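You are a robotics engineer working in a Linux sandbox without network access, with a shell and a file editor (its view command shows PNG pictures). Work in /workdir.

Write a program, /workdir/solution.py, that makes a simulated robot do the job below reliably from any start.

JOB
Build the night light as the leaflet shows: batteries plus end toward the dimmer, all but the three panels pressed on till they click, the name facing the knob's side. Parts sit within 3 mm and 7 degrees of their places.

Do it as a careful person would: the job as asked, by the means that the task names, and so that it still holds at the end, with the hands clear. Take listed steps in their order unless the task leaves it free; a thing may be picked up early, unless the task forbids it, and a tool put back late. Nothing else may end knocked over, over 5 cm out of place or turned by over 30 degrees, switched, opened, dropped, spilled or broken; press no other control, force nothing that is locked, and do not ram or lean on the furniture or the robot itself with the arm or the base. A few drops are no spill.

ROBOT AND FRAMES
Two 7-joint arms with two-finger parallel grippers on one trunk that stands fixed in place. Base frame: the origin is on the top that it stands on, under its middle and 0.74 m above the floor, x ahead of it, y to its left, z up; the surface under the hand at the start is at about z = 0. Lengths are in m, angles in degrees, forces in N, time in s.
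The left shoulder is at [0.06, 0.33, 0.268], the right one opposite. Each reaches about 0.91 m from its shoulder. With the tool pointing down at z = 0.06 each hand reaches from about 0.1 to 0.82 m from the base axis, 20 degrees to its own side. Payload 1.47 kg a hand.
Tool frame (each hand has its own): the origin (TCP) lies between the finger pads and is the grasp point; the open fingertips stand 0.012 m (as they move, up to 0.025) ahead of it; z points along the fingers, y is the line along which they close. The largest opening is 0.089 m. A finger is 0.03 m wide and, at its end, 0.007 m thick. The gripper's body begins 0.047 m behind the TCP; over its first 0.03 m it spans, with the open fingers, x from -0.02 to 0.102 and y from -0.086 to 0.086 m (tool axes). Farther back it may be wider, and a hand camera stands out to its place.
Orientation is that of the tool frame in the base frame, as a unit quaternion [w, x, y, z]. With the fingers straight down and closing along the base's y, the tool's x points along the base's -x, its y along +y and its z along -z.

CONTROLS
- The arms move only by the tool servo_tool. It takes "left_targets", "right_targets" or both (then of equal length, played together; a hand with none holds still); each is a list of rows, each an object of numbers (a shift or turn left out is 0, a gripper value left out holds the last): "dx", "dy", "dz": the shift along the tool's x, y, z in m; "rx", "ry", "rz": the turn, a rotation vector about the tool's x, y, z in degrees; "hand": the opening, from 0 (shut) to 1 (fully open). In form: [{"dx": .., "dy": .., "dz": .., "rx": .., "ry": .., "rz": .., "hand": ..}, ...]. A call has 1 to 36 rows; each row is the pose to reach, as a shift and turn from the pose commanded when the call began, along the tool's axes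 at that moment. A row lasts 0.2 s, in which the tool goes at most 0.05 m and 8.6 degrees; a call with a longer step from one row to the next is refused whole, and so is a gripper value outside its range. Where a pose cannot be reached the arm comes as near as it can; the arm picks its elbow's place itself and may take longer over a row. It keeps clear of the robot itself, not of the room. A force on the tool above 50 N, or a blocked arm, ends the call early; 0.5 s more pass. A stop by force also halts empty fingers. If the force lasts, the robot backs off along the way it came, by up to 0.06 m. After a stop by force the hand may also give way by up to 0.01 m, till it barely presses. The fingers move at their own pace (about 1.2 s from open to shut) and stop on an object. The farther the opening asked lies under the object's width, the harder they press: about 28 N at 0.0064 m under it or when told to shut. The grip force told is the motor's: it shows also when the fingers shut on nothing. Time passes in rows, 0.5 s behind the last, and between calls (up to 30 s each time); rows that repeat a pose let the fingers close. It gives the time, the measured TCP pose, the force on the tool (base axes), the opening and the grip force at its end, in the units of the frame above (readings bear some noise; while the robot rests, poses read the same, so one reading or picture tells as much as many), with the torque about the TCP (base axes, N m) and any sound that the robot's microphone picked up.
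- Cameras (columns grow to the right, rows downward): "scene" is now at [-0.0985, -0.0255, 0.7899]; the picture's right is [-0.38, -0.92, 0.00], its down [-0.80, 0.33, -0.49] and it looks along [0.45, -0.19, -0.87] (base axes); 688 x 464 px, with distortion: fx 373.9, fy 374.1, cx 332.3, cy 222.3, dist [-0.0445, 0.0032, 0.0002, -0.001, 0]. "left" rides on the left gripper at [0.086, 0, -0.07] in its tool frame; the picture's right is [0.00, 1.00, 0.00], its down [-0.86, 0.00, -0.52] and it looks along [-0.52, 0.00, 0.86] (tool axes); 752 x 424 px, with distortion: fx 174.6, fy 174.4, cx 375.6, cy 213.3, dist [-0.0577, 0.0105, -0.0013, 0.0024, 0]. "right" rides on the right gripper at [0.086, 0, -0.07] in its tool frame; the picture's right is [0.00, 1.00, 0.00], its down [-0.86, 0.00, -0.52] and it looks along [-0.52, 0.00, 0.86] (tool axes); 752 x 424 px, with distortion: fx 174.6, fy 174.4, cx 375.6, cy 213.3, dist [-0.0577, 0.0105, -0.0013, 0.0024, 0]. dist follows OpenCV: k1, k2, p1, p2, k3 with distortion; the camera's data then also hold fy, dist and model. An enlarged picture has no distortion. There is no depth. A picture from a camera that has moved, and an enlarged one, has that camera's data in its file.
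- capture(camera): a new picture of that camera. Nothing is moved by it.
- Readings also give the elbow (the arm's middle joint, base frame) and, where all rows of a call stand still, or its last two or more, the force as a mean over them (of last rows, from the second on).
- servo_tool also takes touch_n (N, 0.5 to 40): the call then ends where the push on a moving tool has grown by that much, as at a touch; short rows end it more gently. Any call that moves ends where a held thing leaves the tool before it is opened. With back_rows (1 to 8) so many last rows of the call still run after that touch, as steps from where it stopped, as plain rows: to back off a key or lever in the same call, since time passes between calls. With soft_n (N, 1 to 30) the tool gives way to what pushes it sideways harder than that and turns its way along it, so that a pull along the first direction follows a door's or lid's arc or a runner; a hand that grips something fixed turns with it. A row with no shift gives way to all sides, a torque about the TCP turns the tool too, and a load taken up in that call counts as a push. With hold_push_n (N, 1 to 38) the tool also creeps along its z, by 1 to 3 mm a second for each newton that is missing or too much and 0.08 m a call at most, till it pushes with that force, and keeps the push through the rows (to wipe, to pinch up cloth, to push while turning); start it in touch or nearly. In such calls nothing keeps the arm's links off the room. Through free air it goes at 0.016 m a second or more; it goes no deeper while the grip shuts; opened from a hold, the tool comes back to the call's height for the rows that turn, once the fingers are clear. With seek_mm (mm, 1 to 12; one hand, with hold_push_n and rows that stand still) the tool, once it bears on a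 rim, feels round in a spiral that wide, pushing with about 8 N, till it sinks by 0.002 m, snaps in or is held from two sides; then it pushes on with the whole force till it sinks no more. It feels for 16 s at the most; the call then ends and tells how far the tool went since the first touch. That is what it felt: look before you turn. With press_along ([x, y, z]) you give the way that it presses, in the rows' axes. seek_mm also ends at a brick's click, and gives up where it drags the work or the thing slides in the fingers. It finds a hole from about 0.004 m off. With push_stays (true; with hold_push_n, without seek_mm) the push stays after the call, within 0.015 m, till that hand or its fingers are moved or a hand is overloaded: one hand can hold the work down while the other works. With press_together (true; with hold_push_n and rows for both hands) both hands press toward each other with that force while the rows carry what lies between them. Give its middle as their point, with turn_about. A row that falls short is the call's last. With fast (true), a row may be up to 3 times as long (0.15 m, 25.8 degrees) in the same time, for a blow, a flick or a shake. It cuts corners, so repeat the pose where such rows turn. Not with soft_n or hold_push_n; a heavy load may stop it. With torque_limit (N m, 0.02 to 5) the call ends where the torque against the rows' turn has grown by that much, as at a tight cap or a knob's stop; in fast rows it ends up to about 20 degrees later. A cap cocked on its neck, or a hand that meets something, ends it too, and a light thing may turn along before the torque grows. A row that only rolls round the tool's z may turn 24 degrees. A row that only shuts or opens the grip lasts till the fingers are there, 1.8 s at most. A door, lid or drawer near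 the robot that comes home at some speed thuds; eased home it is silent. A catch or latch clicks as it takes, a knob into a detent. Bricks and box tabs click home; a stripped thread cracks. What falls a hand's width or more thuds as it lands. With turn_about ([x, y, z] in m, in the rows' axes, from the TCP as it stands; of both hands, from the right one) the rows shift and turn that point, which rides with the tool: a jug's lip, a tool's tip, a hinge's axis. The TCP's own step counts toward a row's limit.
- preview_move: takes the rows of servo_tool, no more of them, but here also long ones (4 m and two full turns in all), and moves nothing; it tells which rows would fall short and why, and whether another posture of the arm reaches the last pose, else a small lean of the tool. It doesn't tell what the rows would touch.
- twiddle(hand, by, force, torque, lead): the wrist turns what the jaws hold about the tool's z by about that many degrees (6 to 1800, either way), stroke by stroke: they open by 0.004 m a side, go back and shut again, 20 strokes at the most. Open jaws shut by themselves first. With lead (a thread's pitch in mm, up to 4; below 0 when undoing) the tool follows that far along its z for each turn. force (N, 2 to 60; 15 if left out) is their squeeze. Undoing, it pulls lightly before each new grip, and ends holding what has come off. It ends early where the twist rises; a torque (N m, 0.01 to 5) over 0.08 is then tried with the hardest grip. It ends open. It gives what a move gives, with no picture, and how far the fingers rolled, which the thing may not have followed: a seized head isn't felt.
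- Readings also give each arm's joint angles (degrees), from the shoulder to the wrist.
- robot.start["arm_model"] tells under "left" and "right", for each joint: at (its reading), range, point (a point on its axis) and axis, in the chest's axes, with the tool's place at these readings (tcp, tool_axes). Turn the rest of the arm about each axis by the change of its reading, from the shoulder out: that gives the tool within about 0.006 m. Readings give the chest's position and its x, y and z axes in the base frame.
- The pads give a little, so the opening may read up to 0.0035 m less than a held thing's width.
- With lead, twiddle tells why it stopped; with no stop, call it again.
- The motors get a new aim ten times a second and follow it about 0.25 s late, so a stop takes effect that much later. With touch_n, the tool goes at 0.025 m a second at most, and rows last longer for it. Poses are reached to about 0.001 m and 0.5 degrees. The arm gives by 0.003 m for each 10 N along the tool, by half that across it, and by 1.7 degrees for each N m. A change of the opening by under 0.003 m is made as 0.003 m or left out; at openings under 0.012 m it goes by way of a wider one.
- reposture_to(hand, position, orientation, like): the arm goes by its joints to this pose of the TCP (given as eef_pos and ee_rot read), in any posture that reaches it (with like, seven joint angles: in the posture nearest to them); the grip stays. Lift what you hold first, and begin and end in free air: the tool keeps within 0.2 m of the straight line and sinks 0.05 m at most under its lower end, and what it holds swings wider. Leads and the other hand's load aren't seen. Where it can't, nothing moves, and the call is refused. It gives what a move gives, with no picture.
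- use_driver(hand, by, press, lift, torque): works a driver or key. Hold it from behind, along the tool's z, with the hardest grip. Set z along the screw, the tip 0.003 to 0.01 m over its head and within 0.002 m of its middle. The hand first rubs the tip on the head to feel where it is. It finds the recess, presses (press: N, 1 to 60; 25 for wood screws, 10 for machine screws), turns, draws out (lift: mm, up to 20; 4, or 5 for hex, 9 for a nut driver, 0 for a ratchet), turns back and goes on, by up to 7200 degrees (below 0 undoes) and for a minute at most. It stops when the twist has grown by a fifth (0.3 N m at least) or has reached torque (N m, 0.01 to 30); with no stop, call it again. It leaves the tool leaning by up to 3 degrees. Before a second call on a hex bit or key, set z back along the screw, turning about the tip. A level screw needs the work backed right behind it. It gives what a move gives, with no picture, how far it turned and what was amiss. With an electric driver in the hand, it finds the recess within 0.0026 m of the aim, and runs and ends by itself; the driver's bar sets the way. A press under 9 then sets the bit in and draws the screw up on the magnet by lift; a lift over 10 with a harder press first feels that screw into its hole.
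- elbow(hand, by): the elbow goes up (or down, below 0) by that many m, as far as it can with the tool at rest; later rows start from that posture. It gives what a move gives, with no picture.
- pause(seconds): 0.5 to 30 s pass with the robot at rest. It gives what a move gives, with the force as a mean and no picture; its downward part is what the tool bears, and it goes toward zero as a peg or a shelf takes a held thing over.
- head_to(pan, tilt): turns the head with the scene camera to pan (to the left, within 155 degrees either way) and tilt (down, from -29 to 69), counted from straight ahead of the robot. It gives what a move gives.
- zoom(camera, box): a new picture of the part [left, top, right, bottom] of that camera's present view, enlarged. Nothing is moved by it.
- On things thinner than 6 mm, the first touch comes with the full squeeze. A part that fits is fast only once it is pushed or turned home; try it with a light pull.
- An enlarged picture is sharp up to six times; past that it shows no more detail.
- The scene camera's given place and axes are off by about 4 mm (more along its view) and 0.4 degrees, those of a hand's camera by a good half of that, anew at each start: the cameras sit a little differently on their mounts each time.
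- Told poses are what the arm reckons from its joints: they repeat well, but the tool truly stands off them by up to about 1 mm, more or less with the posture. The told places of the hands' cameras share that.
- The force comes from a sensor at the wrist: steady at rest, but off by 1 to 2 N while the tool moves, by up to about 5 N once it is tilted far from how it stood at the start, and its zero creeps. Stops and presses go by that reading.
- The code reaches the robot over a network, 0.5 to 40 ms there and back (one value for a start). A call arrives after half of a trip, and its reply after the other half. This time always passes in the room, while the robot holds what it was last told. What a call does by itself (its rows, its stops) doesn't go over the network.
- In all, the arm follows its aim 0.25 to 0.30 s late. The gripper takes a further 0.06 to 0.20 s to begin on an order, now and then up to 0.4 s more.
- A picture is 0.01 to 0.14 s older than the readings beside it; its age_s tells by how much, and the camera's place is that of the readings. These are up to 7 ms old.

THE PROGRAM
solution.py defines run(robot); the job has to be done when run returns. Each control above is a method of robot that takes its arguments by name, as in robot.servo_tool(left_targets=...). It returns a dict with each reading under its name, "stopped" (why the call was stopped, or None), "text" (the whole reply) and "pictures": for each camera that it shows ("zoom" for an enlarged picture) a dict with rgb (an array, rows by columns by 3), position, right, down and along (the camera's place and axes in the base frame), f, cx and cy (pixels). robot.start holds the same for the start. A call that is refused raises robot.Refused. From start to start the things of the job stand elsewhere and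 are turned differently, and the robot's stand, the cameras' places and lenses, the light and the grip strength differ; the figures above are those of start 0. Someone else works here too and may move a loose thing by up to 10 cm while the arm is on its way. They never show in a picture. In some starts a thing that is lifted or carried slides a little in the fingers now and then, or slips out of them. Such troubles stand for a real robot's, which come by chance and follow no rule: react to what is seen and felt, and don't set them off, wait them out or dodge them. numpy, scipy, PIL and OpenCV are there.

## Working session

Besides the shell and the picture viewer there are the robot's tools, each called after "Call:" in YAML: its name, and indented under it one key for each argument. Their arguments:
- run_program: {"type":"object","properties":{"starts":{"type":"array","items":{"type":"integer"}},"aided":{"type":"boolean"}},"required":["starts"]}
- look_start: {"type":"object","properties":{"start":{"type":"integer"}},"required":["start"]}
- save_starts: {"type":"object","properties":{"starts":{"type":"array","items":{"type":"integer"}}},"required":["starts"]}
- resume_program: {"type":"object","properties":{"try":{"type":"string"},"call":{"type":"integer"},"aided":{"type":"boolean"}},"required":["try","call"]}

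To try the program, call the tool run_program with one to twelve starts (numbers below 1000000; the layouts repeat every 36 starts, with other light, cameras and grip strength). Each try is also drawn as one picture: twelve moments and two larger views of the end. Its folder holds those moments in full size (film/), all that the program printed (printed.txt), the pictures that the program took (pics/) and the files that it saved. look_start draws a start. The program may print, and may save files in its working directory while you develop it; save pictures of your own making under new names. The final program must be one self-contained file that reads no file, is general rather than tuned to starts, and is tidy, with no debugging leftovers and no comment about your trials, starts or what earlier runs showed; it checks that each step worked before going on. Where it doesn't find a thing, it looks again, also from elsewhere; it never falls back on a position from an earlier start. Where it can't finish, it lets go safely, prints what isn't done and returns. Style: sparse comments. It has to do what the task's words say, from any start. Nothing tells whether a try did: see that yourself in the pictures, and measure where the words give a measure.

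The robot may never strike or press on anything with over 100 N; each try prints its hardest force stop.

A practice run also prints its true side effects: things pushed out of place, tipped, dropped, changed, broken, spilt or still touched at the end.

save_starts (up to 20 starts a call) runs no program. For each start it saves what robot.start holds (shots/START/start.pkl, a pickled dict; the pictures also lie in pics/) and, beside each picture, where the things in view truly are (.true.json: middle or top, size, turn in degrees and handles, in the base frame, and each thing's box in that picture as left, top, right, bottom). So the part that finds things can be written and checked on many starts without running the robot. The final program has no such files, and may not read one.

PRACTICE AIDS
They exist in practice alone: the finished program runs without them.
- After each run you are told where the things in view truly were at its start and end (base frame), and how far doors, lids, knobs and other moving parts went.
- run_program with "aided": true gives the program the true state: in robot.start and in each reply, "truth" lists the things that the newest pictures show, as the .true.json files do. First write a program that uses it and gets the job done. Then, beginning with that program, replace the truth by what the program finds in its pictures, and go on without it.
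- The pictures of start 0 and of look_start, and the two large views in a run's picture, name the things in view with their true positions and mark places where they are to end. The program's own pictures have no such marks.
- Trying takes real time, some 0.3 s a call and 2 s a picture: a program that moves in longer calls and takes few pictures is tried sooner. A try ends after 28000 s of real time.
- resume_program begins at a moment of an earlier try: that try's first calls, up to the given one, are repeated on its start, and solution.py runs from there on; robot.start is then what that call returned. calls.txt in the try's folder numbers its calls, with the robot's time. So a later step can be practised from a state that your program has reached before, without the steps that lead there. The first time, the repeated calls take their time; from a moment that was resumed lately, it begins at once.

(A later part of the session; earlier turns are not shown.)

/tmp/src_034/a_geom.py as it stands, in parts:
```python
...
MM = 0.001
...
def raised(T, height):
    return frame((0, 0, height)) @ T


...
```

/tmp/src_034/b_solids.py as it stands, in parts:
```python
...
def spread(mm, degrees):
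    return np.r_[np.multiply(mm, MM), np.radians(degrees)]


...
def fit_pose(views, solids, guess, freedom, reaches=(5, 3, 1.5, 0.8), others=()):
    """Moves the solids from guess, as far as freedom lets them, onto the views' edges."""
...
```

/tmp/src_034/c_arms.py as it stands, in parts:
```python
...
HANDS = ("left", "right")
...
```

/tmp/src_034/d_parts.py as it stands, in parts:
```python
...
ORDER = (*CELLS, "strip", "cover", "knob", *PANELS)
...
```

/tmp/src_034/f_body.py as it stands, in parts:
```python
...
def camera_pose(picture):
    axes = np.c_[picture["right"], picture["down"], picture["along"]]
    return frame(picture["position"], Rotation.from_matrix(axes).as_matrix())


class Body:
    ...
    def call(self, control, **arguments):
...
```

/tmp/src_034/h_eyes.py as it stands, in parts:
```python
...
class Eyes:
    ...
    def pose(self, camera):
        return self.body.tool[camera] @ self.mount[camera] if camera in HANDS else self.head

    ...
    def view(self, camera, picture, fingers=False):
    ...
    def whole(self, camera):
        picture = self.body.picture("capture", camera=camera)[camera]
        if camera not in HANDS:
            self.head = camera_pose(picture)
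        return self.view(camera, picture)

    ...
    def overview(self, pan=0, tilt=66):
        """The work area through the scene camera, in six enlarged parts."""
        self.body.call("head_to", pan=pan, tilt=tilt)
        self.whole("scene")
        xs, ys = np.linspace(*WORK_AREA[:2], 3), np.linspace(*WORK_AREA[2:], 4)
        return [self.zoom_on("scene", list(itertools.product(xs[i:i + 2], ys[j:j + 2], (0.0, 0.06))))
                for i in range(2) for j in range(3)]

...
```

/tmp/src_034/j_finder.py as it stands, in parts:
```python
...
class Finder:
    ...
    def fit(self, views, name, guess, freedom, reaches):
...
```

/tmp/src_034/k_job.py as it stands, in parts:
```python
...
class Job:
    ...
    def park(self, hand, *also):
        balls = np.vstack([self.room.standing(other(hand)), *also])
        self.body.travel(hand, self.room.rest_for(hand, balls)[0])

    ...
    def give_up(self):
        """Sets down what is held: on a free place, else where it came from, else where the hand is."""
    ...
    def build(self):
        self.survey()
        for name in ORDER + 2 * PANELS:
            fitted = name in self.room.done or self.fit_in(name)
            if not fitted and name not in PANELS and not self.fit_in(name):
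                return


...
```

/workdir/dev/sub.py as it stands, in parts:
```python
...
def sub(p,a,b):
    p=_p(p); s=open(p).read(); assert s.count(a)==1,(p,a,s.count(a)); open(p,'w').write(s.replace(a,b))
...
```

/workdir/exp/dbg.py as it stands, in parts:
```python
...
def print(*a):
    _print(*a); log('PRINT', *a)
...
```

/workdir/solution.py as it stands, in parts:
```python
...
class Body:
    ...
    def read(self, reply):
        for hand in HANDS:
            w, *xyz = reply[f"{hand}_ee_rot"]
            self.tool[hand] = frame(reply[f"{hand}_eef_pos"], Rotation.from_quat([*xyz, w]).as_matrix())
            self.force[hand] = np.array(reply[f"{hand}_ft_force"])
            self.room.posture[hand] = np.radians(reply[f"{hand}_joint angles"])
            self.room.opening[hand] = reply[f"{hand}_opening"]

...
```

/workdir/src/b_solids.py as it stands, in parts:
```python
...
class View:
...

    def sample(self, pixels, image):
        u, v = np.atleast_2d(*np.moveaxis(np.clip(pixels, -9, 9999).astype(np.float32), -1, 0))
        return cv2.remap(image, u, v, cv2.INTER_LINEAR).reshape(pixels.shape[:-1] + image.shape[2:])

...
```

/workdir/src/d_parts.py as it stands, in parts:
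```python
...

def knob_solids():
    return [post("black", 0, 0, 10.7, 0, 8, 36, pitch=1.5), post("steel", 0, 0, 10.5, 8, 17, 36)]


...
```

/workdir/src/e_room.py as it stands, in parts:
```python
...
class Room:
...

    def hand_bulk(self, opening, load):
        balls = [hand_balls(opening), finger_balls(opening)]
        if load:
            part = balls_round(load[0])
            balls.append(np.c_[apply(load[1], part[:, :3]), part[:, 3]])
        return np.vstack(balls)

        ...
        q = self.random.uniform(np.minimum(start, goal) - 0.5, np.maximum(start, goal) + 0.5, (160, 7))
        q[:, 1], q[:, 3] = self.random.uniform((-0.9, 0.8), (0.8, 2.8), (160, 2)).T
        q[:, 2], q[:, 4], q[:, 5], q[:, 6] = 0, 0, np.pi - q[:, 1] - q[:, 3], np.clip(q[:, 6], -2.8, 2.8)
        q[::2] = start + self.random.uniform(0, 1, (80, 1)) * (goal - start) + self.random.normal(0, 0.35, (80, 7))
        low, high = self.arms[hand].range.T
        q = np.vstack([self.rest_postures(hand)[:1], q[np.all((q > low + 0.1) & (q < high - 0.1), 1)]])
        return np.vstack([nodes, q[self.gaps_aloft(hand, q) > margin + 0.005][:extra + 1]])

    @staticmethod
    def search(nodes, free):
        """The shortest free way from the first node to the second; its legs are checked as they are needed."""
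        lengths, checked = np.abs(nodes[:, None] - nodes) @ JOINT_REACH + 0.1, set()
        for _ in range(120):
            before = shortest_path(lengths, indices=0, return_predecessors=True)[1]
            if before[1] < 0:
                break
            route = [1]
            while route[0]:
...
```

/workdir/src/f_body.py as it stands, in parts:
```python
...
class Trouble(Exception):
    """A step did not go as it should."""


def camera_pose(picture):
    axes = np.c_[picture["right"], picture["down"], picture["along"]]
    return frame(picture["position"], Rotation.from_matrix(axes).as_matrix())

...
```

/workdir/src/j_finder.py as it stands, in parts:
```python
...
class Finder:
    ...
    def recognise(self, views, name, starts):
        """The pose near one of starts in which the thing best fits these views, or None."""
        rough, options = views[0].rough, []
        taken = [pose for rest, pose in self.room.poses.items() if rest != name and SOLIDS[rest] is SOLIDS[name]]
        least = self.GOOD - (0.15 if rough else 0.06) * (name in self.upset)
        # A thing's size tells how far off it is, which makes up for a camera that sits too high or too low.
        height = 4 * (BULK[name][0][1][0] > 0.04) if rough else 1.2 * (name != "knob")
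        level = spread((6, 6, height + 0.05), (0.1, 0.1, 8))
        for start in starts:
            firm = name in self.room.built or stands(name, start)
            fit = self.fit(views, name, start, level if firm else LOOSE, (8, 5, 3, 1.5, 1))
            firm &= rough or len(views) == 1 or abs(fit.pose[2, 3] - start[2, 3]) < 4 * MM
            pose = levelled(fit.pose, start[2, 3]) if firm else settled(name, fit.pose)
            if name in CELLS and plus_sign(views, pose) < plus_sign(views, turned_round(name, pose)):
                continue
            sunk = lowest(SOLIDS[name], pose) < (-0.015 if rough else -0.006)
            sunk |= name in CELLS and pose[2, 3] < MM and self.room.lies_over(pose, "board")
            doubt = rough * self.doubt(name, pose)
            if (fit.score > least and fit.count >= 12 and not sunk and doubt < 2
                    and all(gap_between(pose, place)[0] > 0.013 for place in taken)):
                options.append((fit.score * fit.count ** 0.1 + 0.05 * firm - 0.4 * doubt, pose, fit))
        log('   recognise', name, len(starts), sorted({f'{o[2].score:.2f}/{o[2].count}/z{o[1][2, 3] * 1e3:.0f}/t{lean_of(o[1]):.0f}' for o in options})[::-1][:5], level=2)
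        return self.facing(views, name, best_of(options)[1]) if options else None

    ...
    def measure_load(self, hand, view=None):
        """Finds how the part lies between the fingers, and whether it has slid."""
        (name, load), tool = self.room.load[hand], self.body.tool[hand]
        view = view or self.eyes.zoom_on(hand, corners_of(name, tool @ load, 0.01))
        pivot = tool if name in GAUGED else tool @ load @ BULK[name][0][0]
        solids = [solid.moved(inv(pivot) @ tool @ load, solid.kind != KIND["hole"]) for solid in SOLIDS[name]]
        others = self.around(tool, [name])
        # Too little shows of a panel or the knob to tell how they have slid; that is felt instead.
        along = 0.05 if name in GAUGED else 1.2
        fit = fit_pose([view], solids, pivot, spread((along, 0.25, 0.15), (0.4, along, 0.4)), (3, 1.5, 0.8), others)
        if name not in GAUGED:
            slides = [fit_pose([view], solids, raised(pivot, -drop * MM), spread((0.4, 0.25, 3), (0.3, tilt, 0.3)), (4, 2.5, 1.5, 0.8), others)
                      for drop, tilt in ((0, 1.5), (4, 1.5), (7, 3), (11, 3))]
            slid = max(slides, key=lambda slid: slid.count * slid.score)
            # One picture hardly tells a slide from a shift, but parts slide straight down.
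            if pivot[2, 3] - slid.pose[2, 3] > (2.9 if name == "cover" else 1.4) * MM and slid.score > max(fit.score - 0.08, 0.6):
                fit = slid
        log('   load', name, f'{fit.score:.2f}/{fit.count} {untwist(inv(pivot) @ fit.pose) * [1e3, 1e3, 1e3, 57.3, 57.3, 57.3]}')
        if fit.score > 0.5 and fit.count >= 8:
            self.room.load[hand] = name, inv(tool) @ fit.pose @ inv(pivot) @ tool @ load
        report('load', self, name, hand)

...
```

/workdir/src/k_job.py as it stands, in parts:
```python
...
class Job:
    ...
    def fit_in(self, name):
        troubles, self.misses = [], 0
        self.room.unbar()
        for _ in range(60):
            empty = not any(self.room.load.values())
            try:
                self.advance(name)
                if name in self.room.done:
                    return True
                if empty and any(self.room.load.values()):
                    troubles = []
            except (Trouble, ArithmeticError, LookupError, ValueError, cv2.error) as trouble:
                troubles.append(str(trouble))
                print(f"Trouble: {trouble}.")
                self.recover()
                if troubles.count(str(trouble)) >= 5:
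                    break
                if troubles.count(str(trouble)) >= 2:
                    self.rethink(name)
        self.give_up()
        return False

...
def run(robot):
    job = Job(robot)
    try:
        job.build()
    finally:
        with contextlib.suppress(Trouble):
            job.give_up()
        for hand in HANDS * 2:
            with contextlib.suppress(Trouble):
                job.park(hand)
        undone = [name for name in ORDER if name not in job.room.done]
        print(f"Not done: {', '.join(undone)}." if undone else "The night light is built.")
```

```bash
cd /workdir; cat src/g_search.py src/h_eyes.py src/i_plans.py
```

```text
# ---------------------------------------------------------------- finding things in pictures

def marks(kind, inside, outside, place=np.eye(4)):
    """Points in mm that should, and that should not, look like kind; each set weighs one in all."""
    return [(kind, point, sign / len(points)) for points, sign in ((inside, 1), (outside, -1))
            for point in apply(place, np.reshape(points, (-1, 3)) * MM)]


def patch(kind, length, width, z, x=0.0, y=0.0, rim=7.0):
    along = x + np.linspace(-1, 1, int(length / 25) + 3) * (length / 2 - 4)
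    across = y + np.linspace(-1, 1, int(width / 20) + 1 + (width > 20)) * (width / 2 - 4) * (width > 20)
    outside = [(a, y + side * (width / 2 + rim), z) for a in along for side in (-1, 1)]
    outside += [(x + side * (length / 2 + rim), b, z) for b in across for side in (-1, 1)] * 2
    return marks(kind, [(a, b, z) for a in along for b in across], outside)


def on_face(points):
    return [(u, v, 0) for u, v in points]


def leaflet_marks():
    blank = on_face([(-150, 235), (-150, 160), (-50, 160), (50, 160), (150, 155), (145, 110), (145, 30), (50, 22),
                     (-185, 105), (-115, 95), (90, 115), (50, 240), (140, 245)])
    wood = on_face([(120, 215), (145, 210), (170, 203), (115, 68), (140, 66), (165, 66), (20, 68), (45, 62),
                    (70, 54), (-180, 45), (-150, 28), (-125, 40)])
    black = on_face([(-180, 201), (-165, 198), (-150, 194), (-138, 189), (-120, 186)])
    sky = on_face([(-48, 94), (-55, 80), (53, 102), (53, 85)])
    found = marks("wood", wood, blank, SHEET) * 2 + marks("black", black, blank, SHEET) + marks("sky", sky, blank, SHEET)
    return [(kind, point, weight / 4) for kind, point, weight in found]


def panel_marks(kind, height, radius):
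    inside = [(0, 20), (0, 34), *circle(0, height, 0.45 * radius, 5, 90)]
    outside = [(-radius - 6, 20), (radius + 6, 20), *circle(0, height, radius + 7, 5, -20, 220)]
    return marks(kind, on_face(inside), on_face(outside), UPRIGHT)


MARKS = {
    "base": patch("black", 196, 58, 8), "cover": patch("wood", 196, 58, 34, rim=12),
    "stand": patch("wood", 260, 50, 14, rim=10), "board": patch("wood", 90, 100, 6),
    **dict.fromkeys(CELLS, patch("cell", 34.6, 14, 8, x=-7.1, rim=5)),
    "strip": marks("led", [(14 * i, 0, 13.6) for i in range(-5, 6)],
                   [(14 * i, y, 13.6) for i, y in ((-6, 0), (6, 0), *itertools.product((-4, 0, 4), (-1, 1)))
                    for y in [12 * y]]),
    "star": panel_marks("pink", 56, 22), "moon": panel_marks("yellow", 59, 23), "name": panel_marks("sky", 74, 36),
    "leaflet": leaflet_marks(),
}


def candidates(views, name, area, rest=np.eye(4), yaws=range(0, 360, 5), count=4):
    """The likeliest poses, with their merits, of a thing that rests somewhere in area (x0, x1, y0, y1)."""
    step = 0.004 if name == "leaflet" else 0.002
    probes = [(kind, apply(rest, point), weight) for kind, point, weight in MARKS[name]]
    pad = int(max(np.hypot(*point[:2]) for _, point, _ in probes) / step) + 2
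    xs, ys = np.arange(area[0], area[1], step), np.arange(area[2], area[3], step)
    grid = np.stack(np.meshgrid(np.arange(-pad, len(xs) + pad) * step + xs[0],
                                np.arange(-pad, len(ys) + pad) * step + ys[0], [0.0], indexing="ij"), -1)[:, :, 0]

    @functools.cache
    def level(kind, z):
        total, seen = 0.0, 1e-6
        for view in views:
            pixels = view.pixels(grid + z * UP)
            clear = view.sample(pixels, view.clear)
            total, seen = total + clear * view.sample(pixels, view.likeness[kind]), seen + clear
        return cv2.dilate(total / seen, None, iterations=int(kind == "led"))

    best, best_yaw = np.full((len(xs), len(ys)), -1.0), np.zeros((len(xs), len(ys)))
    for yaw in yaws:
        merit, spin = np.zeros(best.shape, np.float32), turn("z", yaw)
        for kind, point, weight in probes:
            i, j = pad + np.round((spin @ point)[:2] / step).astype(int)
            merit += np.float32(weight) * level(kind, round(point[2] / step) * step)[i:i + len(xs), j:j + len(ys)]
        merit = cv2.GaussianBlur(merit, (0, 0), 1.0)
        best_yaw[merit > best] = yaw
        best = np.maximum(best, merit)
    found = []
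    for _ in range(count):
        i, j = np.unravel_index(best.argmax(), best.shape)
        found.append((best[i, j], flat(xs[i], ys[j], 0, best_yaw[i, j]) @ rest))
        best[max(i - 10, 0):i + 11, max(j - 10, 0):j + 11] = -1
    return found


def colour_of(name):
    return KINDS[PLAIN.get(name, SOLIDS[name])[0].kind]


def tumbled(views, name, point, random, count=80):
    """Likely poses of a part that lies any way near point, by how its shape covers its colour in all views."""
    solids, (middle, half) = PLAIN.get(name, SOLIDS[name]), BULK[name][0]
    maps = [view.likeness[colour_of(name)] * view.clear for view in views]

    def colour(points):
        return np.mean([view.sample(view.pixels(points), image) for view, image in zip(views, maps)], 0)

    near = random.uniform(-1, 1, (9000, 3)) * (half + 0.014) * (1, name in PLAIN, 1)
    out = np.min([np.max(apply(middle, near) @ solid.normals.T - solid.offsets, 1) for solid in solids], 0)
    rim = 0.007 if name == "strip" else 0.003
    probes = np.vstack([near[(out < 0) & (out > -0.004 if name in PLAIN else True)][:70], near[(out > rim) & (out < rim + 0.005)][:70]])
    cloud = random.uniform(np.r_[point[:2] - 0.14, 0], np.r_[point[:2] + 0.14, 0.11], (300, 400, 3))
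    weights = np.float64(colour(cloud)).ravel() ** 8 + 1e-9
    places = random.choice(cloud.reshape(-1, 3), (20000, 1), p=weights / weights.sum())
    spins = Rotation.random(20000, random).as_matrix()[:, None]
    for scale in (1.4, 1, 1, 0.7, 0.7, 0.5, 0.5, 0.4, 0.3, 0.2, 0.15, 0.1, 0.1):
        points = probes @ np.swapaxes(spins, 2, 3) + places[:, :, None]
        inside, outside = np.moveaxis(colour(points.reshape(-1, 140, 3)).reshape(*places.shape[:2], 2, -1).mean(-1), -1, 0)
        merits = inside - (0.5 if name == "cover" else 1) * outside - 10 * np.maximum(-points[:, :, :70, 2].min(-1), 0)
        rows = np.argsort(-merits.max(1))[:count]
        best = rows, merits[rows].argmax(1)
        sway = np.r_[np.full(3, 0.005), 0.009 / np.maximum(np.hypot(np.roll(half, 1), np.roll(half, 2)), 0.03)]
        steps = random.normal(size=(count, 30, 6)) * sway * scale * (np.arange(30) > 0)[:, None]
        spins = spins[best][:, None] @ Rotation.from_rotvec(steps[..., 3:].reshape(-1, 3)).as_matrix().reshape(count, -1, 3, 3)
        places = places[best][:, None] + steps[..., :3]
    corners, poses = np.vstack([solid.corners for solid in solids]), []
    for pose in (frame(place, spin) @ inv(middle) for place, spin in zip(places[:, 0], spins[:, 0])):
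        if all(cdist(apply(pose, corners), apply(known, corners)).min(1).max() > 0.006 for known in poses):
            poses.append(pose)
    return poses[:16]


def blots(views, kind, area, height):
    """The width, the root of the area and the place of each patch of that colour in area, if it is at that height."""
    for view in views:
        _, _, boxes, middles = cv2.connectedComponentsWithStats(np.uint8(view.likeness[kind] > 0.5))
        rays = view.rays(middles)
        reaches = (view.eye[2] - height) / np.maximum(-rays[:, 2], 0.01)
        points = view.eye + reaches[:, None] * rays + 0.005 * rays * (1, 1, 0)
        sizes = np.c_[boxes[:, 2:4].max(1), np.sqrt(boxes[:, 4])] * (reaches * (rays @ view.pose[:3, 2]) / view.focal)[:, None]
        for (x, y, _), (width, size), shown in list(zip(points, sizes, view.shows(middles)))[1:]:
            if shown and area[0] < x < area[1] and area[2] < y < area[3]:
                yield width, size, flat(x, y)


def find_table(views, step=0.005, reach=1.4):
    """The pose of the table top's middle, from where its four edges show. Its x points to the back wall."""
    offsets = np.arange(-reach, reach, step)
    grid = np.stack(np.meshgrid(offsets, offsets, [0.0], indexing="ij"), -1)[:, :, 0]
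    slopes, seen = 0.0, 0.3
    for view in views:
        pixels = view.pixels(grid)
        light = cv2.GaussianBlur(np.log(view.sample(pixels, view.smooth).sum(-1) + 60), (0, 0), 1.0)
        clear = cv2.erode(np.float32(view.shows(pixels)), np.ones((7, 7)))[..., None]
        slope = np.stack(np.gradient(light), -1)
        slopes, seen = slopes + clear * slope / (np.linalg.norm(slope, axis=-1, keepdims=True) + 0.02), seen + clear
    slopes, (deep, wide) = np.float32(slopes / seen), np.round(TABLE_SIZE / 2 / step).astype(int)
    options = []
    for yaw in np.arange(-60, 60.1, 1.0):
        spin = turn("z", yaw)
        rows, columns = np.moveaxis(np.float32((grid @ spin.T + reach)[..., :2] / step), -1, 0)
        ahead, left = np.moveaxis(cv2.remap(slopes, columns, rows, cv2.INTER_LINEAR) @ spin[:2, :2], -1, 0)
        ahead, left = cv2.blur(ahead, (2 * wide + 1, 1)), cv2.blur(left, (1, 2 * deep + 1))
        merit = np.roll(ahead, deep, 0) - np.roll(ahead, -deep, 0) + np.roll(left, wide, 1) - np.roll(left, -wide, 1)
        merit[np.any(np.abs(grid[..., :2]) > TABLE_SIZE / 2, -1)] = -1
        options.append((merit.max(), frame(spin @ grid.reshape(-1, 3)[merit.argmax()], spin)))
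    return max(options, key=lambda option: option[0])[1]


WORK_AREA = (-0.08, 0.64, -0.7, 0.64)


class Eyes:
    """Takes pictures as views, with the robot itself masked out."""

    def __init__(self, body):
        self.body, self.room = body, body.room
        self.lens = body.robot.start["pictures"]
        self.head = camera_pose(self.lens["scene"])
        self.mount = {hand: inv(body.tool[hand]) @ camera_pose(self.lens[hand]) for hand in HANDS}
        self.calibrated = set()

    def pose(self, camera):
        return self.body.tool[camera] @ self.mount[camera] if camera in HANDS else self.head

    def sight(self, hand, tool, points):
        """The share of those points that the hand's camera would see past the hand and its load."""
        camera, load = tool @ self.mount[hand], self.room.load[hand]
        groups = [(hand_solids(self.room.opening[hand]), tool), *([(SOLIDS[load[0]][:1], tool @ load[1])] if load else [])]
        local = apply(inv(camera), points)
        framed = np.all(np.abs(local[:, :2]) < local[:, 2:] * (1.7, 1.1), 1)
        return np.mean(framed & np.isinf(first_hit(camera[:3, 3], unit(points - camera[:3, 3]), groups)[1]))

    def view(self, camera, picture, fingers=False):
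        rgb, focal, centre = picture["rgb"], picture["f"], (picture["cx"], picture["cy"])
        if "dist" in picture:
            lens = np.array([[focal, 0, centre[0]], [0, focal, centre[1]], [0, 0, 1]])
            rgb = cv2.undistort(rgb, lens, np.asarray(picture["dist"], float))
        view = View(rgb.astype(np.float32), self.pose(camera), focal, centre)
        view.rough = camera not in HANDS
        view.clear *= cv2.erode(np.uint8(cv2.blur(rgb.max(2), (3, 3)) > 0), np.ones((7, 7)))
        balls = [MAST_BALLS[:-2]]
        for hand in HANDS:
            standing = self.room.standing(hand, load=False)
            balls.append(standing[:np.sum(self.room.arms[hand].ball_link < 5)] if hand == camera else standing)
        if not fingers:
            view.hide_balls(np.vstack(balls))
        if camera in HANDS and not fingers:
            view.hide_solids(hand_solids(self.room.opening[camera]), self.body.tool[camera])
        return view

    def whole(self, camera):
        picture = self.body.picture("capture", camera=camera)[camera]
        if camera not in HANDS:
            self.head = camera_pose(picture)
        return self.view(camera, picture)

    def zoom_on(self, camera, points, fingers=False):
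        lens = self.lens[camera]
        local = apply(inv(self.pose(camera)), points)
        xy = np.clip(local[:, :2] / np.maximum(local[:, 2:], 1e-3), -2, 2)
        squares, (k1, k2) = dots(xy, xy)[:, None], lens["dist"][:2]
        pixels = xy * (1 + k1 * squares + k2 * squares ** 2) * lens["f"] + (lens["cx"], lens["cy"])
        size = np.array(lens["rgb"].shape[1::-1])
        low, high = np.clip([pixels.min(0), pixels.max(0)], 0, size)
        half = np.maximum((high - low) / 2, size / 12)
        middle = np.clip((low + high) / 2, half, size - half)
        box = np.round([*(middle - half), *(middle + half)]).astype(int).tolist()
        self.last = self.view(camera, self.body.picture("zoom", camera=camera, box=box)["zoom"], fingers)
        return self.last

    def overview(self, pan=0, tilt=66):
        """The work area through the scene camera, in six enlarged parts."""
        self.body.call("head_to", pan=pan, tilt=tilt)
        self.whole("scene")
        xs, ys = np.linspace(*WORK_AREA[:2], 3), np.linspace(*WORK_AREA[2:], 4)
        return [self.zoom_on("scene", list(itertools.product(xs[i:i + 2], ys[j:j + 2], (0.0, 0.06))))
                for i in range(2) for j in range(3)]

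    def calibrate(self, hand):
        """Finds how the hand's camera sits from how it sees the open fingers."""
        opening, tool = self.room.opening[hand], self.body.tool[hand]
        solids = finger_solids(opening)
        reach = opening / 2 + 0.022
        view = self.zoom_on(hand, apply(tool, list(itertools.product((-0.022, 0.022), (-reach, reach), (-0.02, 0.02)))), True)
        fit = fit_pose([view], solids, tool, spread((3, 3, 3), (0.25, 0.25, 0.25)), (6, 4, 2, 1, 0.6))
        if fit.score > 0.6:
            self.mount[hand] = inv(fit.pose) @ view.pose
            self.calibrated.add(hand)
        return fit


# ---------------------------------------------------------------- choosing grasps

# In mm: width between the pads, openings to come and to let go with, height of the fingertips on the part,
# how far over its seat it first meets the night light, and how far at most it rests if it went in right.
Handling = namedtuple("Handling", "width entry release tips meets rests")
HANDLING = {
    **dict.fromkeys(CELLS, Handling(14, 26, 20, 4, 9.5, 8)), "strip": Handling(14, 28, 19, 7.7, 5.5, 3.4),
    "cover": Handling(58, 76, 70, 18, 5, 2.9), "knob": Handling(21, 36, 29, 4, 7, 5.3),
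    "star": Handling(4, 20, 14, 51, 12, 7), "name": Handling(4, 20, 14, 78, 12, 7), "moon": Handling(4, 20, 14, 52, 12, 7),
}
# In mm: how high up a fallen panel can be taken by its edges, and its width there.
EDGE_HOLDS = {"star": ((44, 28), (6, 18)), "moon": ((59, 45.7), (6, 26)), "name": ((78, 71.4), (55, 71.4), (6, 50))}
# The pose is the tool's in the part's frame. Only a final grasp will do for bringing the part into its seat.
Grasp = namedtuple("Grasp", "cost pose width entry release final")
Put = namedtuple("Put", "merit column twin")
Plan = namedtuple("Plan", "merit grasp column")


def top_grasps(name):
    part = HANDLING[name]
    offsets = {"strip": (0, 25, -25, 50, -50), "cover": (0, 30, -30, 60, -60)}.get(name, (0,))
    tilts = (0, 15, -15, 30, -30, 45, -45, 55, -55)[:1 if name in CELLS else 9 if name in PANELS else 5]
    rolls = (0, 12, -12, 24, -24) if name in CELLS else (0,)
    yaws = range(0, 360, 30) if name == "knob" else (0, 180)
    for offset, yaw, tilt, roll in itertools.product(offsets, yaws, tilts, rolls):
        tips = part.tips + (13 * np.sin(np.radians(abs(tilt))) if name in ("strip", "knob") else 9 * (abs(tilt) > 30))
        axis = 7 if name in CELLS else tips
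        pivot = pointing_down((offset * MM, 0, axis * MM), yaw) @ frame(rotation=turn("y", tilt) @ turn("x", roll))
        cost = (abs(offset) / 15 + abs(tilt) / (2 if name == "strip" else 5) + abs(roll) / 4) * MM
        tool = pivot @ frame((0, 0, (axis - tips) * MM - tip_lead(part.width * MM)))
        # A camera that comes close over the cover would see nothing of the base.
        blind = name == "cover" and np.all(np.abs(apply(tool, (0.086, 0, -0.07))) < (0.13, 1, 0.07))
        yield Grasp(cost, tool, *np.multiply(part[:3], MM), not blind)


def sparing_grasps():
    """Shallow and off-centre grasps of a battery that is hemmed in: by its sides, or by its ends."""
    sides = [((x, 0, z), yaw, 14) for x in (0, 14, -14, 28, -28) for z in (3, 6) for yaw in (0, 180)]
    ends = [((0.3, y, z), yaw, 49.5) for y in (0, 11, -11) for z in (5, 10) for yaw in (90, -90)]
    for tips, yaw, width in sides + ends:
        tool = pointing_down(np.multiply(tips, MM), yaw) @ frame((0, 0, -tip_lead(width * MM)))
        cost = 20 + tips[2] / 2 + np.hypot(*tips[:2]) / 8
        yield Grasp(cost * MM, tool, *np.array([width, width + 12, width + 7]) * MM, False)


def corner_holds(name):
    """Where the corner of a finger may go: a frame whose x is gripped, the tilt from its z to its y,
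    how deep and how high in it, the width there (all in mm), and whether that is a final grasp."""
    if name == "knob":
        for yaw, tilt in itertools.product(range(0, 360, 30), (45, 35, 55, 135, 125)):
            reach = 1 + 29 * np.sin(np.radians(tilt))
            yield flat(0, 0, 0, yaw), tilt, 10.3, reach if tilt < 90 else 17 - reach, 21.3, tilt < 90
    elif name in PANELS:
        for yaw, tilt, (height, width) in itertools.product((0, 180), (45, 35, 55, 70, 90), EDGE_HOLDS[name]):
            yield flat(0, 0, 0, yaw), tilt, 2.2, height, width, height > 12
    elif name in PLAIN:
        middle, half = BULK[name][0]
        for end, side, tilt, height in itertools.product((90, -90), range(0, 360, 90), (45, 35, 55, 90), (20, 50)):
            spin = turn("y", end) @ turn("z", side)
            width, thickness, _ = 2 * half @ np.abs(spin) / MM
            yield middle @ frame(rotation=spin), tilt, min(20, thickness - 1.5) - thickness / 2, height, width, False


def corner_grasps(name):
    """Slanted grasps, by the fingers' corners, with which a quarter turn stands a lying part up."""
    for (place, tilt, depth, height, width, final), camera_side in itertools.product(corner_holds(name), (1, -1)):
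        spin = turn("x", -tilt) @ turn("z", -90 * camera_side) @ DOWN
        corner = (14.3 * MM * (-camera_side if tilt <= 90 else camera_side), 0, tip_lead(width * MM) - 0.9 * MM)
        tool = place @ frame(np.array([0, -depth, height]) * MM, spin) @ frame(np.negative(corner))
        cost = 20 + abs(tilt % 90.1 - 45) / 8 + 4 * (not final) + 2 * (name in PLAIN and height > 20)
        yield Grasp(cost * MM, tool, *np.array([width, width + 12, width + 7]) * MM, final)


@functools.cache
def grasps(name):
    """All ways to hold a part, cheapest first; each also with jaws that open less, for a tight place."""
    wide = [*top_grasps(name), *(sparing_grasps() if name in CELLS else corner_grasps(name))]
    tight = [grasp._replace(cost=grasp.cost + 5 * MM, entry=grasp.width + 6 * MM,
                            release=min(grasp.release, grasp.width + 6 * MM)) for grasp in wide]
    return sorted(wide + tight, key=lambda grasp: grasp.cost)


def fingertips(opening):
    outside = opening / 2 + 0.007
    return np.array(list(itertools.product((-0.0143, 0.0143), (-outside, outside), [tip_lead(opening) - 0.9 * MM])))


def twins(name, pose):
    """The poses in which a part looks and works the same."""
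    if name in CELLS:
        return [pose @ LYING @ flat(0, 0, 0, roll) @ inv(LYING) for roll in range(-24, 25, 12)]
    return [pose @ flat(0, 0, 0, yaw) for yaw in range(0, 360, {"knob": 30, "strip": 180}.get(name, 360))]


def stage_of(name, pose):
    return int(np.argmax([max(pose[2, :3] @ rest[2, :3] for rest in rests) for rests in RESTS[name]]))


def best_of(options):
    return max(filter(None, options), key=lambda option: option[0], default=None)


class Planner:
    MIDDLE = (0.3, 0.0)

    def __init__(self, room):
        self.room, self.shoves = room, []

    def column(self, name, pose, hand, grasp, opening):
        """The way down to the part in that pose with that grasp, or None."""
        tool = pose @ grasp.pose
        if tool[2, 2] > -0.55 or abs(tool[2, 1]) > 0.65:
            return None
        holder, seated = holder_of(name, pose), self.room.is_seated(name, pose)
        tips = apply(tool, np.vstack([fingertips(opening), fingertips(grasp.width)]))
        if tips[:, 2].min() < (pose[2, 3] if holder else 0) - 1.5 * MM or seated and not grasp.final:
            return None
        touching = [thing for thing in self.room.built if thing != "knob"] if seated else [holder]
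        with self.room.without(name):
            return self.room.column(hand, tool, self.room.climb(name, pose), opening, (name, inv(grasp.pose)), touching)

    def picks(self, name, pose):
        """A function that gives, and remembers, the column for taking the part with a hand and its nth grasp."""
        return functools.cache(lambda hand, n: self.column(name, pose, hand, grasps(name)[n], grasps(name)[n].entry))

    def to_put(self, name, hand, grasp, pose):
        """The best column for putting the part there with level jaws, and the twin pose that goes with it.
        A panel held by its edges may go in either way round; the name is then turned afterwards."""
        turned = [pose @ flat(0, 0, 0, 180)] if name in PANELS and grasp.width > 0.01 and pose[2, 2] > 0.9 else []
        options = []
        for twin in twins(name, pose) + turned:
            column = abs((twin @ grasp.pose)[2, 1]) < 0.1 and self.column(name, twin, hand, grasp, grasp.release)
            detour = 0.012 * (name == "name" and twin[:3, 1] @ pose[:3, 1] < 0)
            options.append(column and Put(column.merit - detour, column, inv(pose) @ twin))
        return best_of(options)

    def to_carry(self, name, picks, goal, enough=ENOUGH_ROOM - 0.005):
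        best = None
        for n, grasp in enumerate(grasps(name)):
            if best and best.merit > enough - grasp.cost:
                break
            for hand in HANDS:
                pick = picks(hand, n)
                put = pick and (not best or pick.merit - grasp.cost > best.merit) and self.to_put(name, hand, grasp, goal)
                best = best_of([best, put and Plan(min(pick.merit, put.merit) - grasp.cost, grasp, pick)])
        return best

    def room_round(self, name, poses):
        """How far a part in each of those poses is from all else."""
        balls = balls_round(name)
        with self.room.without(name):
            return box_gaps(np.array([apply(pose, balls[:, :3]) for pose in poses]), balls[:, 3], self.room.boxes())

    def free_places(self, name, stage):
        """Free places for a part on the table, the roomiest first."""
        for rest in RESTS[name][stage]:
            spots = np.array([flat(x, y, 0, yaw) for x in np.arange(0.2, 0.46, 0.04)
                              for y in np.arange(-0.42, 0.3, 0.04) for yaw in range(0, 360, 30)])
            gaps = self.room_round(name, spots @ rest)
            merits = np.minimum(gaps, 0.06) - 0.05 * np.linalg.norm(spots[:, :2, 3] - self.MIDDLE, axis=1)
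            yield from (spots[i] @ rest for i in np.argsort(-merits)[:280:7] if gaps[i] > 0.015)

    def stopovers(self, name, start, reaches):
        """The free places that reaches accepts and from which the part can be carried to its seat, or a stage nearer."""
        direct = filter(reaches, self.free_places(name, 0))
        for _ in range(8):
            plans = [(self.to_carry(name, self.picks(name, place), self.room.seat(name)), place) for place in itertools.islice(direct, 6)]
            yield from (place for _, place in sorted(((-plan.merit, place) for plan, place in plans if plan), key=lambda pair: pair[0]))
        for stage in range(1, stage_of(name, start) + 1):
            for place in filter(reaches, self.free_places(name, stage)):
                picks = self.picks(name, place)
                if any(self.to_carry(name, picks, goal, -1) for goal in self.free_places(name, stage - 1)):
                    yield place

    def to_fetch(self, name):
        """A plan to carry the part to its seat, or else to a stopover."""
        start = self.room.poses[name]
        carry = functools.partial(self.to_carry, name, self.picks(name, start))
        stopovers = self.stopovers(name, start, lambda place: carry(place, -1))
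        return carry(self.room.seat(name)) or next(map(carry, stopovers), None)

    def to_shove(self, name):
        """For a part that is hemmed in: the column over it, the tool's pose on it and a step into the open; or None."""
        pose = self.room.poses[name]
        middle, centres = middle_of(name, pose), apply(pose, balls_round(name)[:, :3])
        steps = np.array([turn("z", yaw)[:, 0] for yaw in range(0, 360, 30)]) * (0.024 if name in FALLEN else 0.05)
        merits = sum(self.room_round(name, [frame(share * step) @ pose for step in steps]) for share in (0.3, 1))
        merits -= 0.3 * np.linalg.norm((middle + steps)[:, :2] - self.MIDDLE, axis=1)
        for place, step in self.shoves:
            merits -= 0.02 * (np.linalg.norm(place - middle) < 0.012) * (unit(steps) @ unit(step)).clip(0) ** 3
        points = [middle, *centres[np.argsort(np.linalg.norm(centres - middle, axis=1))][3:20:4]]
        tops = [point + (1 - first_hit(point + UP, -UP[None], [(SOLIDS[name], pose)])[1].clip(0, 2)) * UP for point in points]
        for step, top, tilt, yaw, hand in itertools.product(steps[np.argsort(-merits)[:3]], tops, (0, 30), range(0, 360, 30), HANDS):
            tool = pointing_down(top, yaw) @ frame(rotation=turn("y", tilt)) @ frame((0, 0, -tip_lead(0)))
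            with self.room.without(name):
                start, end = (self.room.column(hand, at, 0.11, 0.0, touching=[None]) for at in (tool, frame(step) @ tool))
            if start and end:
                self.shoves.append((middle, step))
                return start, tool, step
        return None

    def to_press(self, name):
        """A plan for pressing on the part's top with the shut fingertips."""
        top, seat, best = 2 * BULK[name][0][1][2], self.room.seat(name), None
        for roll in (0, 12, -12, 24, -24):
            cost = abs(roll) / 3 * MM
            if best and best.merit > ENOUGH_ROOM - 0.005 - cost:
                break
            for yaw, hand in itertools.product(range(0, 360, 30 if name in ("knob", "cover") else 180), HANDS):
                edge = pointing_down((0, 0, top), yaw) @ frame(rotation=turn("x", roll))
                tool = edge @ frame((0, -0.006 * np.sign(roll), -tip_lead(0)))
                column = self.room.column(hand, seat @ tool, self.room.climb(name, seat) - top, 0.0, touching=self.room.built)
                best = best_of([best, column and Plan(column.merit - cost, Grasp(cost, tool, 0, 0, 0, True), column)])
        return best
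```

```bash
cd /workdir; grep -n "\.last\b" -r dev/*.py exp/*.py src/*.py | cut -c1-140; grep -n "whole(\|overview(\|calibrate(" -r src exp/dbg.py exp/drop.py | cut -c1-140
cat > dev/final.py <<'E'
import glob,re,ast,sys,builtins,collections
text=''.join(open(f).read() for f in sorted(glob.glob('/workdir/src/*.py')))
text=''.join(l for l in text.splitlines(True) if not re.match(r'\s*(log|report)\(',l))
open('/workdir/solution.py','w').write(text)
tree=ast.parse(text)
loads=collections.Counter([n.id for n in ast.walk(tree) if isinstance(n,ast.Name) and isinstance(n.ctx,ast.Load)]+[n.attr for n in ast.walk(tree) if isinstance(n,ast.Attribute) and isinstance(n.ctx,ast.Load)])
top=set()
for n in tree.body:
    if isinstance(n,(ast.FunctionDef,ast.ClassDef)): top.add(n.name)
    if isinstance(n,ast.Assign): top|={x.id for t in n.targets for x in ast.walk(t) if isinstance(x,ast.Name)}
    if isinstance(n,(ast.Import,ast.ImportFrom)): top|={a.asname or a.name for a in n.names}
print('unused top',[t for t in top if not loads[t]])
print('unused methods',[f.name for c in tree.body if isinstance(c,ast.ClassDef) for f in c.body if isinstance(f,ast.FunctionDef) and not loads[f.name] and f.name[0]!='_'])
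print('unused attrs',{n.attr for n in ast.walk(tree) if isinstance(n,ast.Attribute) and isinstance(n.ctx,ast.Store) and not loads[n.attr]})
for f in [g for n in tree.body for g in ([n] if isinstance(n,ast.FunctionDef) else n.body if isinstance(n,ast.ClassDef) else []) if isinstance(g,ast.FunctionDef)]:
    st={n.id for n in ast.walk(f) if isinstance(n,ast.Name) and isinstance(n.ctx,ast.Store)}|{a.arg for n in ast.walk(f) if isinstance(n,ast.arguments) for a in n.args+[x for x in (n.vararg,n.kwarg) if x]}|{n.name for n in ast.walk(f) if isinstance(n,(ast.FunctionDef,ast.ExceptHandler)) and n is not f and n.name}
    ld={n.id for n in ast.walk(f) if isinstance(n,ast.Name) and isinstance(n.ctx,ast.Load)}
    if st-ld-{'_'}: print('unused in',f.name,st-ld-{'_'})
    if ld-st-top-set(dir(builtins)): print('UNDEFINED in',f.name,ld-st-top-set(dir(builtins)))
print(len(text.splitlines()),'lines; longest',sorted(map(len,text.splitlines()))[-8:], 'over 130:',sum(len(l)>130 for l in text.splitlines()))
E
python3 dev/final.py
```

```text
dev/lib0.py:16:        s.r = robot; s.last = robot.start; s.n = 0
dev/lib0.py:18:        return np.array(s.last[h + '_eef_pos']), quat_R(s.last[h + '_ee_rot'])
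dev/lib0.py:31:        s.last = s.r.servo_tool(**{h + '_targets': rows[:36]}, **kw)
dev/lib0.py:33:        return s.last
dev/lib0.py:35:        L = s.last
dev/lib0.py:75:        if np.linalg.norm(b.pose(h)[0] - p) < 0.003 or b.last['stopped']: break
dev/lib0.py:76:    if 'short' in b.last['text']: print(b.last['text'])
exp/common.py:8:        s.r = robot; s.last = robot.start
exp/common.py:13:        q = s.last[h + '_ee_rot']; return frame(s.last[h + '_eef_pos'], Rotation.from_quat([*q[1:], q[0]]).as_matrix())
exp/common.py:14:    def q(s, h): return np.radians(s.last[h + '_joint angles'])
exp/common.py:18:        L = s.last
exp/common.py:22:        q = s.natural(h, T) if q is None else q; t = s.last['time']; q0 = s.q(h)
exp/common.py:24:            s.last = s.r.reposture_to(hand=h, position=[float(a) for a in T[:3, 3]], orientation=quat(T), like=[float(a) fo
exp/common.py:28:        0 and print('jump', h, 'dt', round(s.last['time'] - t, 2), 'maxdq', np.degrees(np.abs(q - q0).max()).round(1), 'qer
exp/common.py:36:        s.last = s.r.servo_tool(**{h + '_targets': rows}, **kw)
exp/common.py:37:        s.cmd[h] = s.pose(h) if s.last['stopped'] or 'hold_push_n' in kw or 'reach' in s.last['text'] else T
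exp/common.py:40:        s.last = s.r.servo_tool(**{h + '_targets': [{'hand': float(min(1, w / .089))}]}); s.show(h, tag)
exp/common.py:42:        pic = dict(pic, reading={k: v for k, v in s.last.items() if k not in ('pictures', 'text', 'arm_model')})
exp/common.py:60:        F = np.array(x.last[h + '_ft_force'])
exp/common.py:63:        if 'heard' in x.last: break
exp/e1.py:8:    x.last = robot.pause(seconds=.5); x.show('left')
exp/e1.py:27:    print(x.last['text'])
exp/e2.py:19:        if abs(x.last['left_ft_force'][2]) > 25: break
exp/e2.py:21:    print(x.last['text'])
exp/e3.py:6:    x.last = robot.pause(seconds=.5); x.cmd = {h: x.pose(h) for h in HANDS}
exp/e3.py:13:        if abs(x.last['left_ft_force'][2]) > 35: break
exp/e4.py:15:    x.line('left', x.cmd['left'], rest=14, hold_push_n=25, soft_n=2, tag='push'); print(x.last['text'])
exp/e4.py:27:        if abs(x.last['left_ft_force'][2]) > 10: break
exp/e5.py:26:        if abs(x.last['right_ft_force'][2]) > 8: break
exp/e6.py:7:    x.jump('left', at(knob, 0, 0, 150, 120)); print(x.last['left_joint angles'])
exp/e6.py:8:    x.line('left', at(knob, 0, 0, 24.9 + 4, 120)); x.zoom_at('left', knob[:3, 3], .1, 'b0'); print(x.last['left_joint angles'])
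exp/e6.py:14:        if abs(x.last['left_ft_force'][2]) > 4: break
exp/e6.py:28:        if abs(x.last['right_ft_force'][2]) > 5: break
src/h_eyes.py:62:        self.last = self.view(camera, self.body.picture("zoom", camera=camera, box=box)["zoom"], fingers)
src/h_eyes.py:63:        return self.last
src/h_eyes.py:45:    def whole(self, camera):
src/h_eyes.py:65:    def overview(self, pan=0, tilt=66):
src/h_eyes.py:68:        self.whole("scene")
src/h_eyes.py:73:    def calibrate(self, hand):
src/k_job.py:113:                self.eyes.calibrate(hand)
src/k_job.py:114:        self.finder.take_stock(self.eyes.overview())
src/k_job.py:199:            self.eyes.calibrate(hand)
unused top ['run']
unused methods []
unused attrs set()
unused in sample {'self'}
unused in hand_bulk {'self'}
2278 lines; longest [133, 133, 134, 136, 136, 136, 138, 143] over 130: 10
```

```bash
cd /workdir/dev; cat sub.py; cat > /tmp/e9.py <<'E'
from sub import *
sub('h_eyes','''    def whole(self, camera):
        picture = self.body.picture("capture", camera=camera)[camera]
        if camera not in HANDS:
            self.head = camera_pose(picture)
        return self.view(camera, picture)

''','')
sub('h_eyes','''        self.last = self.view(camera, self.body.picture("zoom", camera=camera, box=box)["zoom"], fingers)
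        return self.last
''','''        return self.view(camera, self.body.picture("zoom", camera=camera, box=box)["zoom"], fingers)
''')
sub('h_eyes','def overview(self, pan=0, tilt=66):','def overview(self):')
sub('h_eyes','''        self.body.call("head_to", pan=pan, tilt=tilt)
        self.whole("scene")
''','''        self.body.call("head_to", pan=0, tilt=66)
        self.head = camera_pose(self.body.picture("capture", camera="scene")["scene"])
''')
sub('h_eyes','''            self.calibrated.add(hand)
        return fit
''','''            self.calibrated.add(hand)
''')
sub('j_finder','0.05 * firm - 0.4 * doubt, pose, fit))','0.05 * firm - 0.4 * doubt, pose))')
sub('j_finder',"{f'{o[2].score:.2f}/{o[2].count}/z","{f'{o[0]:.2f}/z")
sub('j_finder','''            slides = [fit_pose([view], solids, raised(pivot, -drop * MM), spread((0.4, 0.25, 3), (0.3, tilt, 0.3)), (4, 2.5, 1.5, 0.8), others)
                      for drop, tilt in ((0, 1.5), (4, 1.5), (7, 3), (11, 3))]
''','''            slides = [fit_pose([view], solids, raised(pivot, -drop * MM), spread((0.4, 0.25, 3), (0.3, tilt, 0.3)),
                               (4, 2.5, 1.5, 0.8), others) for drop, tilt in ((0, 1.5), (4, 1.5), (7, 3), (11, 3))]
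''')
sub('j_finder','''            if pivot[2, 3] - slid.pose[2, 3] > (2.9 if name == "cover" else 1.4) * MM and slid.score > max(fit.score - 0.08, 0.6):
''','''            sunk = pivot[2, 3] - slid.pose[2, 3] > (2.9 if name == "cover" else 1.4) * MM
            if sunk and slid.score > max(fit.score - 0.08, 0.6):
''')
sub('f_body','''    """A step did not go as it should."""
''','''    """A step did not go as it should."""


# A picture that shows too little can also end a step in the arithmetic.
MISHAPS = (Trouble, ArithmeticError, LookupError, ValueError, cv2.error)
''')
sub('k_job','except (Trouble, ArithmeticError, LookupError, ValueError, cv2.error) as trouble:','except MISHAPS as trouble:')
sub('k_job','''    try:
        job.build()
    finally:
        with contextlib.suppress(Trouble):
            job.give_up()
        for hand in HANDS * 2:
            with contextlib.suppress(Trouble):
                job.park(hand)
        undone = [name for name in ORDER if name not in job.room.done]
        print(f"Not done: {', '.join(undone)}." if undone else "The night light is built.")''','''    for step in (job.build, job.give_up, *(functools.partial(job.park, hand) for hand in HANDS * 2)):
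        try:
            step()
        except MISHAPS as trouble:
            print(f"Trouble: {trouble}.")
    undone = [name for name in ORDER if name not in job.room.done]
    print(f"Not done: {', '.join(undone)}." if undone else "The night light is built.")''')
sub('e_room','''    def hand_bulk(self, opening, load):''','''    @staticmethod
    def hand_bulk(opening, load):''')
sub('b_solids','''    def sample(self, pixels, image):''','''    @staticmethod
    def sample(pixels, image):''')
E
PYTHONPATH=. python3 /tmp/e9.py; cd ..; python3 dev/final.py; awk 'length>130{print FILENAME": "FNR": "$0}' src/*.py | grep -v "log("
```

```text
import glob
def _p(p): return '/workdir/'+p if '/' in p else glob.glob(f'/workdir/src/{p}*.py')[0]
def sub(p,a,b):
    p=_p(p); s=open(p).read(); assert s.count(a)==1,(p,a,s.count(a)); open(p,'w').write(s.replace(a,b))
def between(p,a,b,new):
    p=_p(p); s=open(p).read(); i=s.index(a); j=s.index(b,i+1) if b else len(s); open(p,'w').write(s[:i]+new+s[j:])
unused top ['run']
unused methods []
unused attrs set()
2274 lines; longest [133, 133, 133, 134, 136, 136, 136, 138] over 130: 9
src/b_solids.py: 164:         maps = {"black": ramp(light, 0.6, 0.4) * ramp(colour, 0.55, 0.35), "jet": ramp(light, 0.38, 0.28) * ramp(colour, 0.55, 0.35)}
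src/e_room.py: 48:             + 12 * np.maximum(degrees[:, 3] - 170, 0) + 6 * np.maximum(-np.degrees(q[:, 1]) - 60, 0) + 100 * (q[:, 5] < 0.1)) / 100
src/e_room.py: 82:         return [rider for rider, pose in self.poses.items() if holder and rider != name and holder in (rider, holder_of(rider, pose))]
src/g_search.py: 102:     probes = np.vstack([near[(out < 0) & (out > -0.004 if name in PLAIN else True)][:70], near[(out > rim) & (out < rim + 0.005)][:70]])
src/i_plans.py: 169:             plans = [(self.to_carry(name, self.picks(name, place), self.room.seat(name)), place) for place in itertools.islice(direct, 6)]
src/i_plans.py: 170:             yield from (place for _, place in sorted(((-plan.merit, place) for plan, place in plans if plan), key=lambda pair: pair[0]))
src/i_plans.py: 195:         for step, top, tilt, yaw, hand in itertools.product(steps[np.argsort(-merits)[:3]], tops, (0, 30), range(0, 360, 30), HANDS):
src/j_finder.py: 27:         if pose[2, :3] @ rest[2, :3] > np.cos(np.radians(3)) and abs(middle_of(name, pose)[2] - middle_of(name, rest)[2]) < 2.5 * MM:
src/k_job.py: 267:         aim = max((frame(seat[:3, :3] @ spot * MM) @ target for spot in spots), key=lambda aim: min(self.room.gap_at(hand, aim), 0.008))
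```

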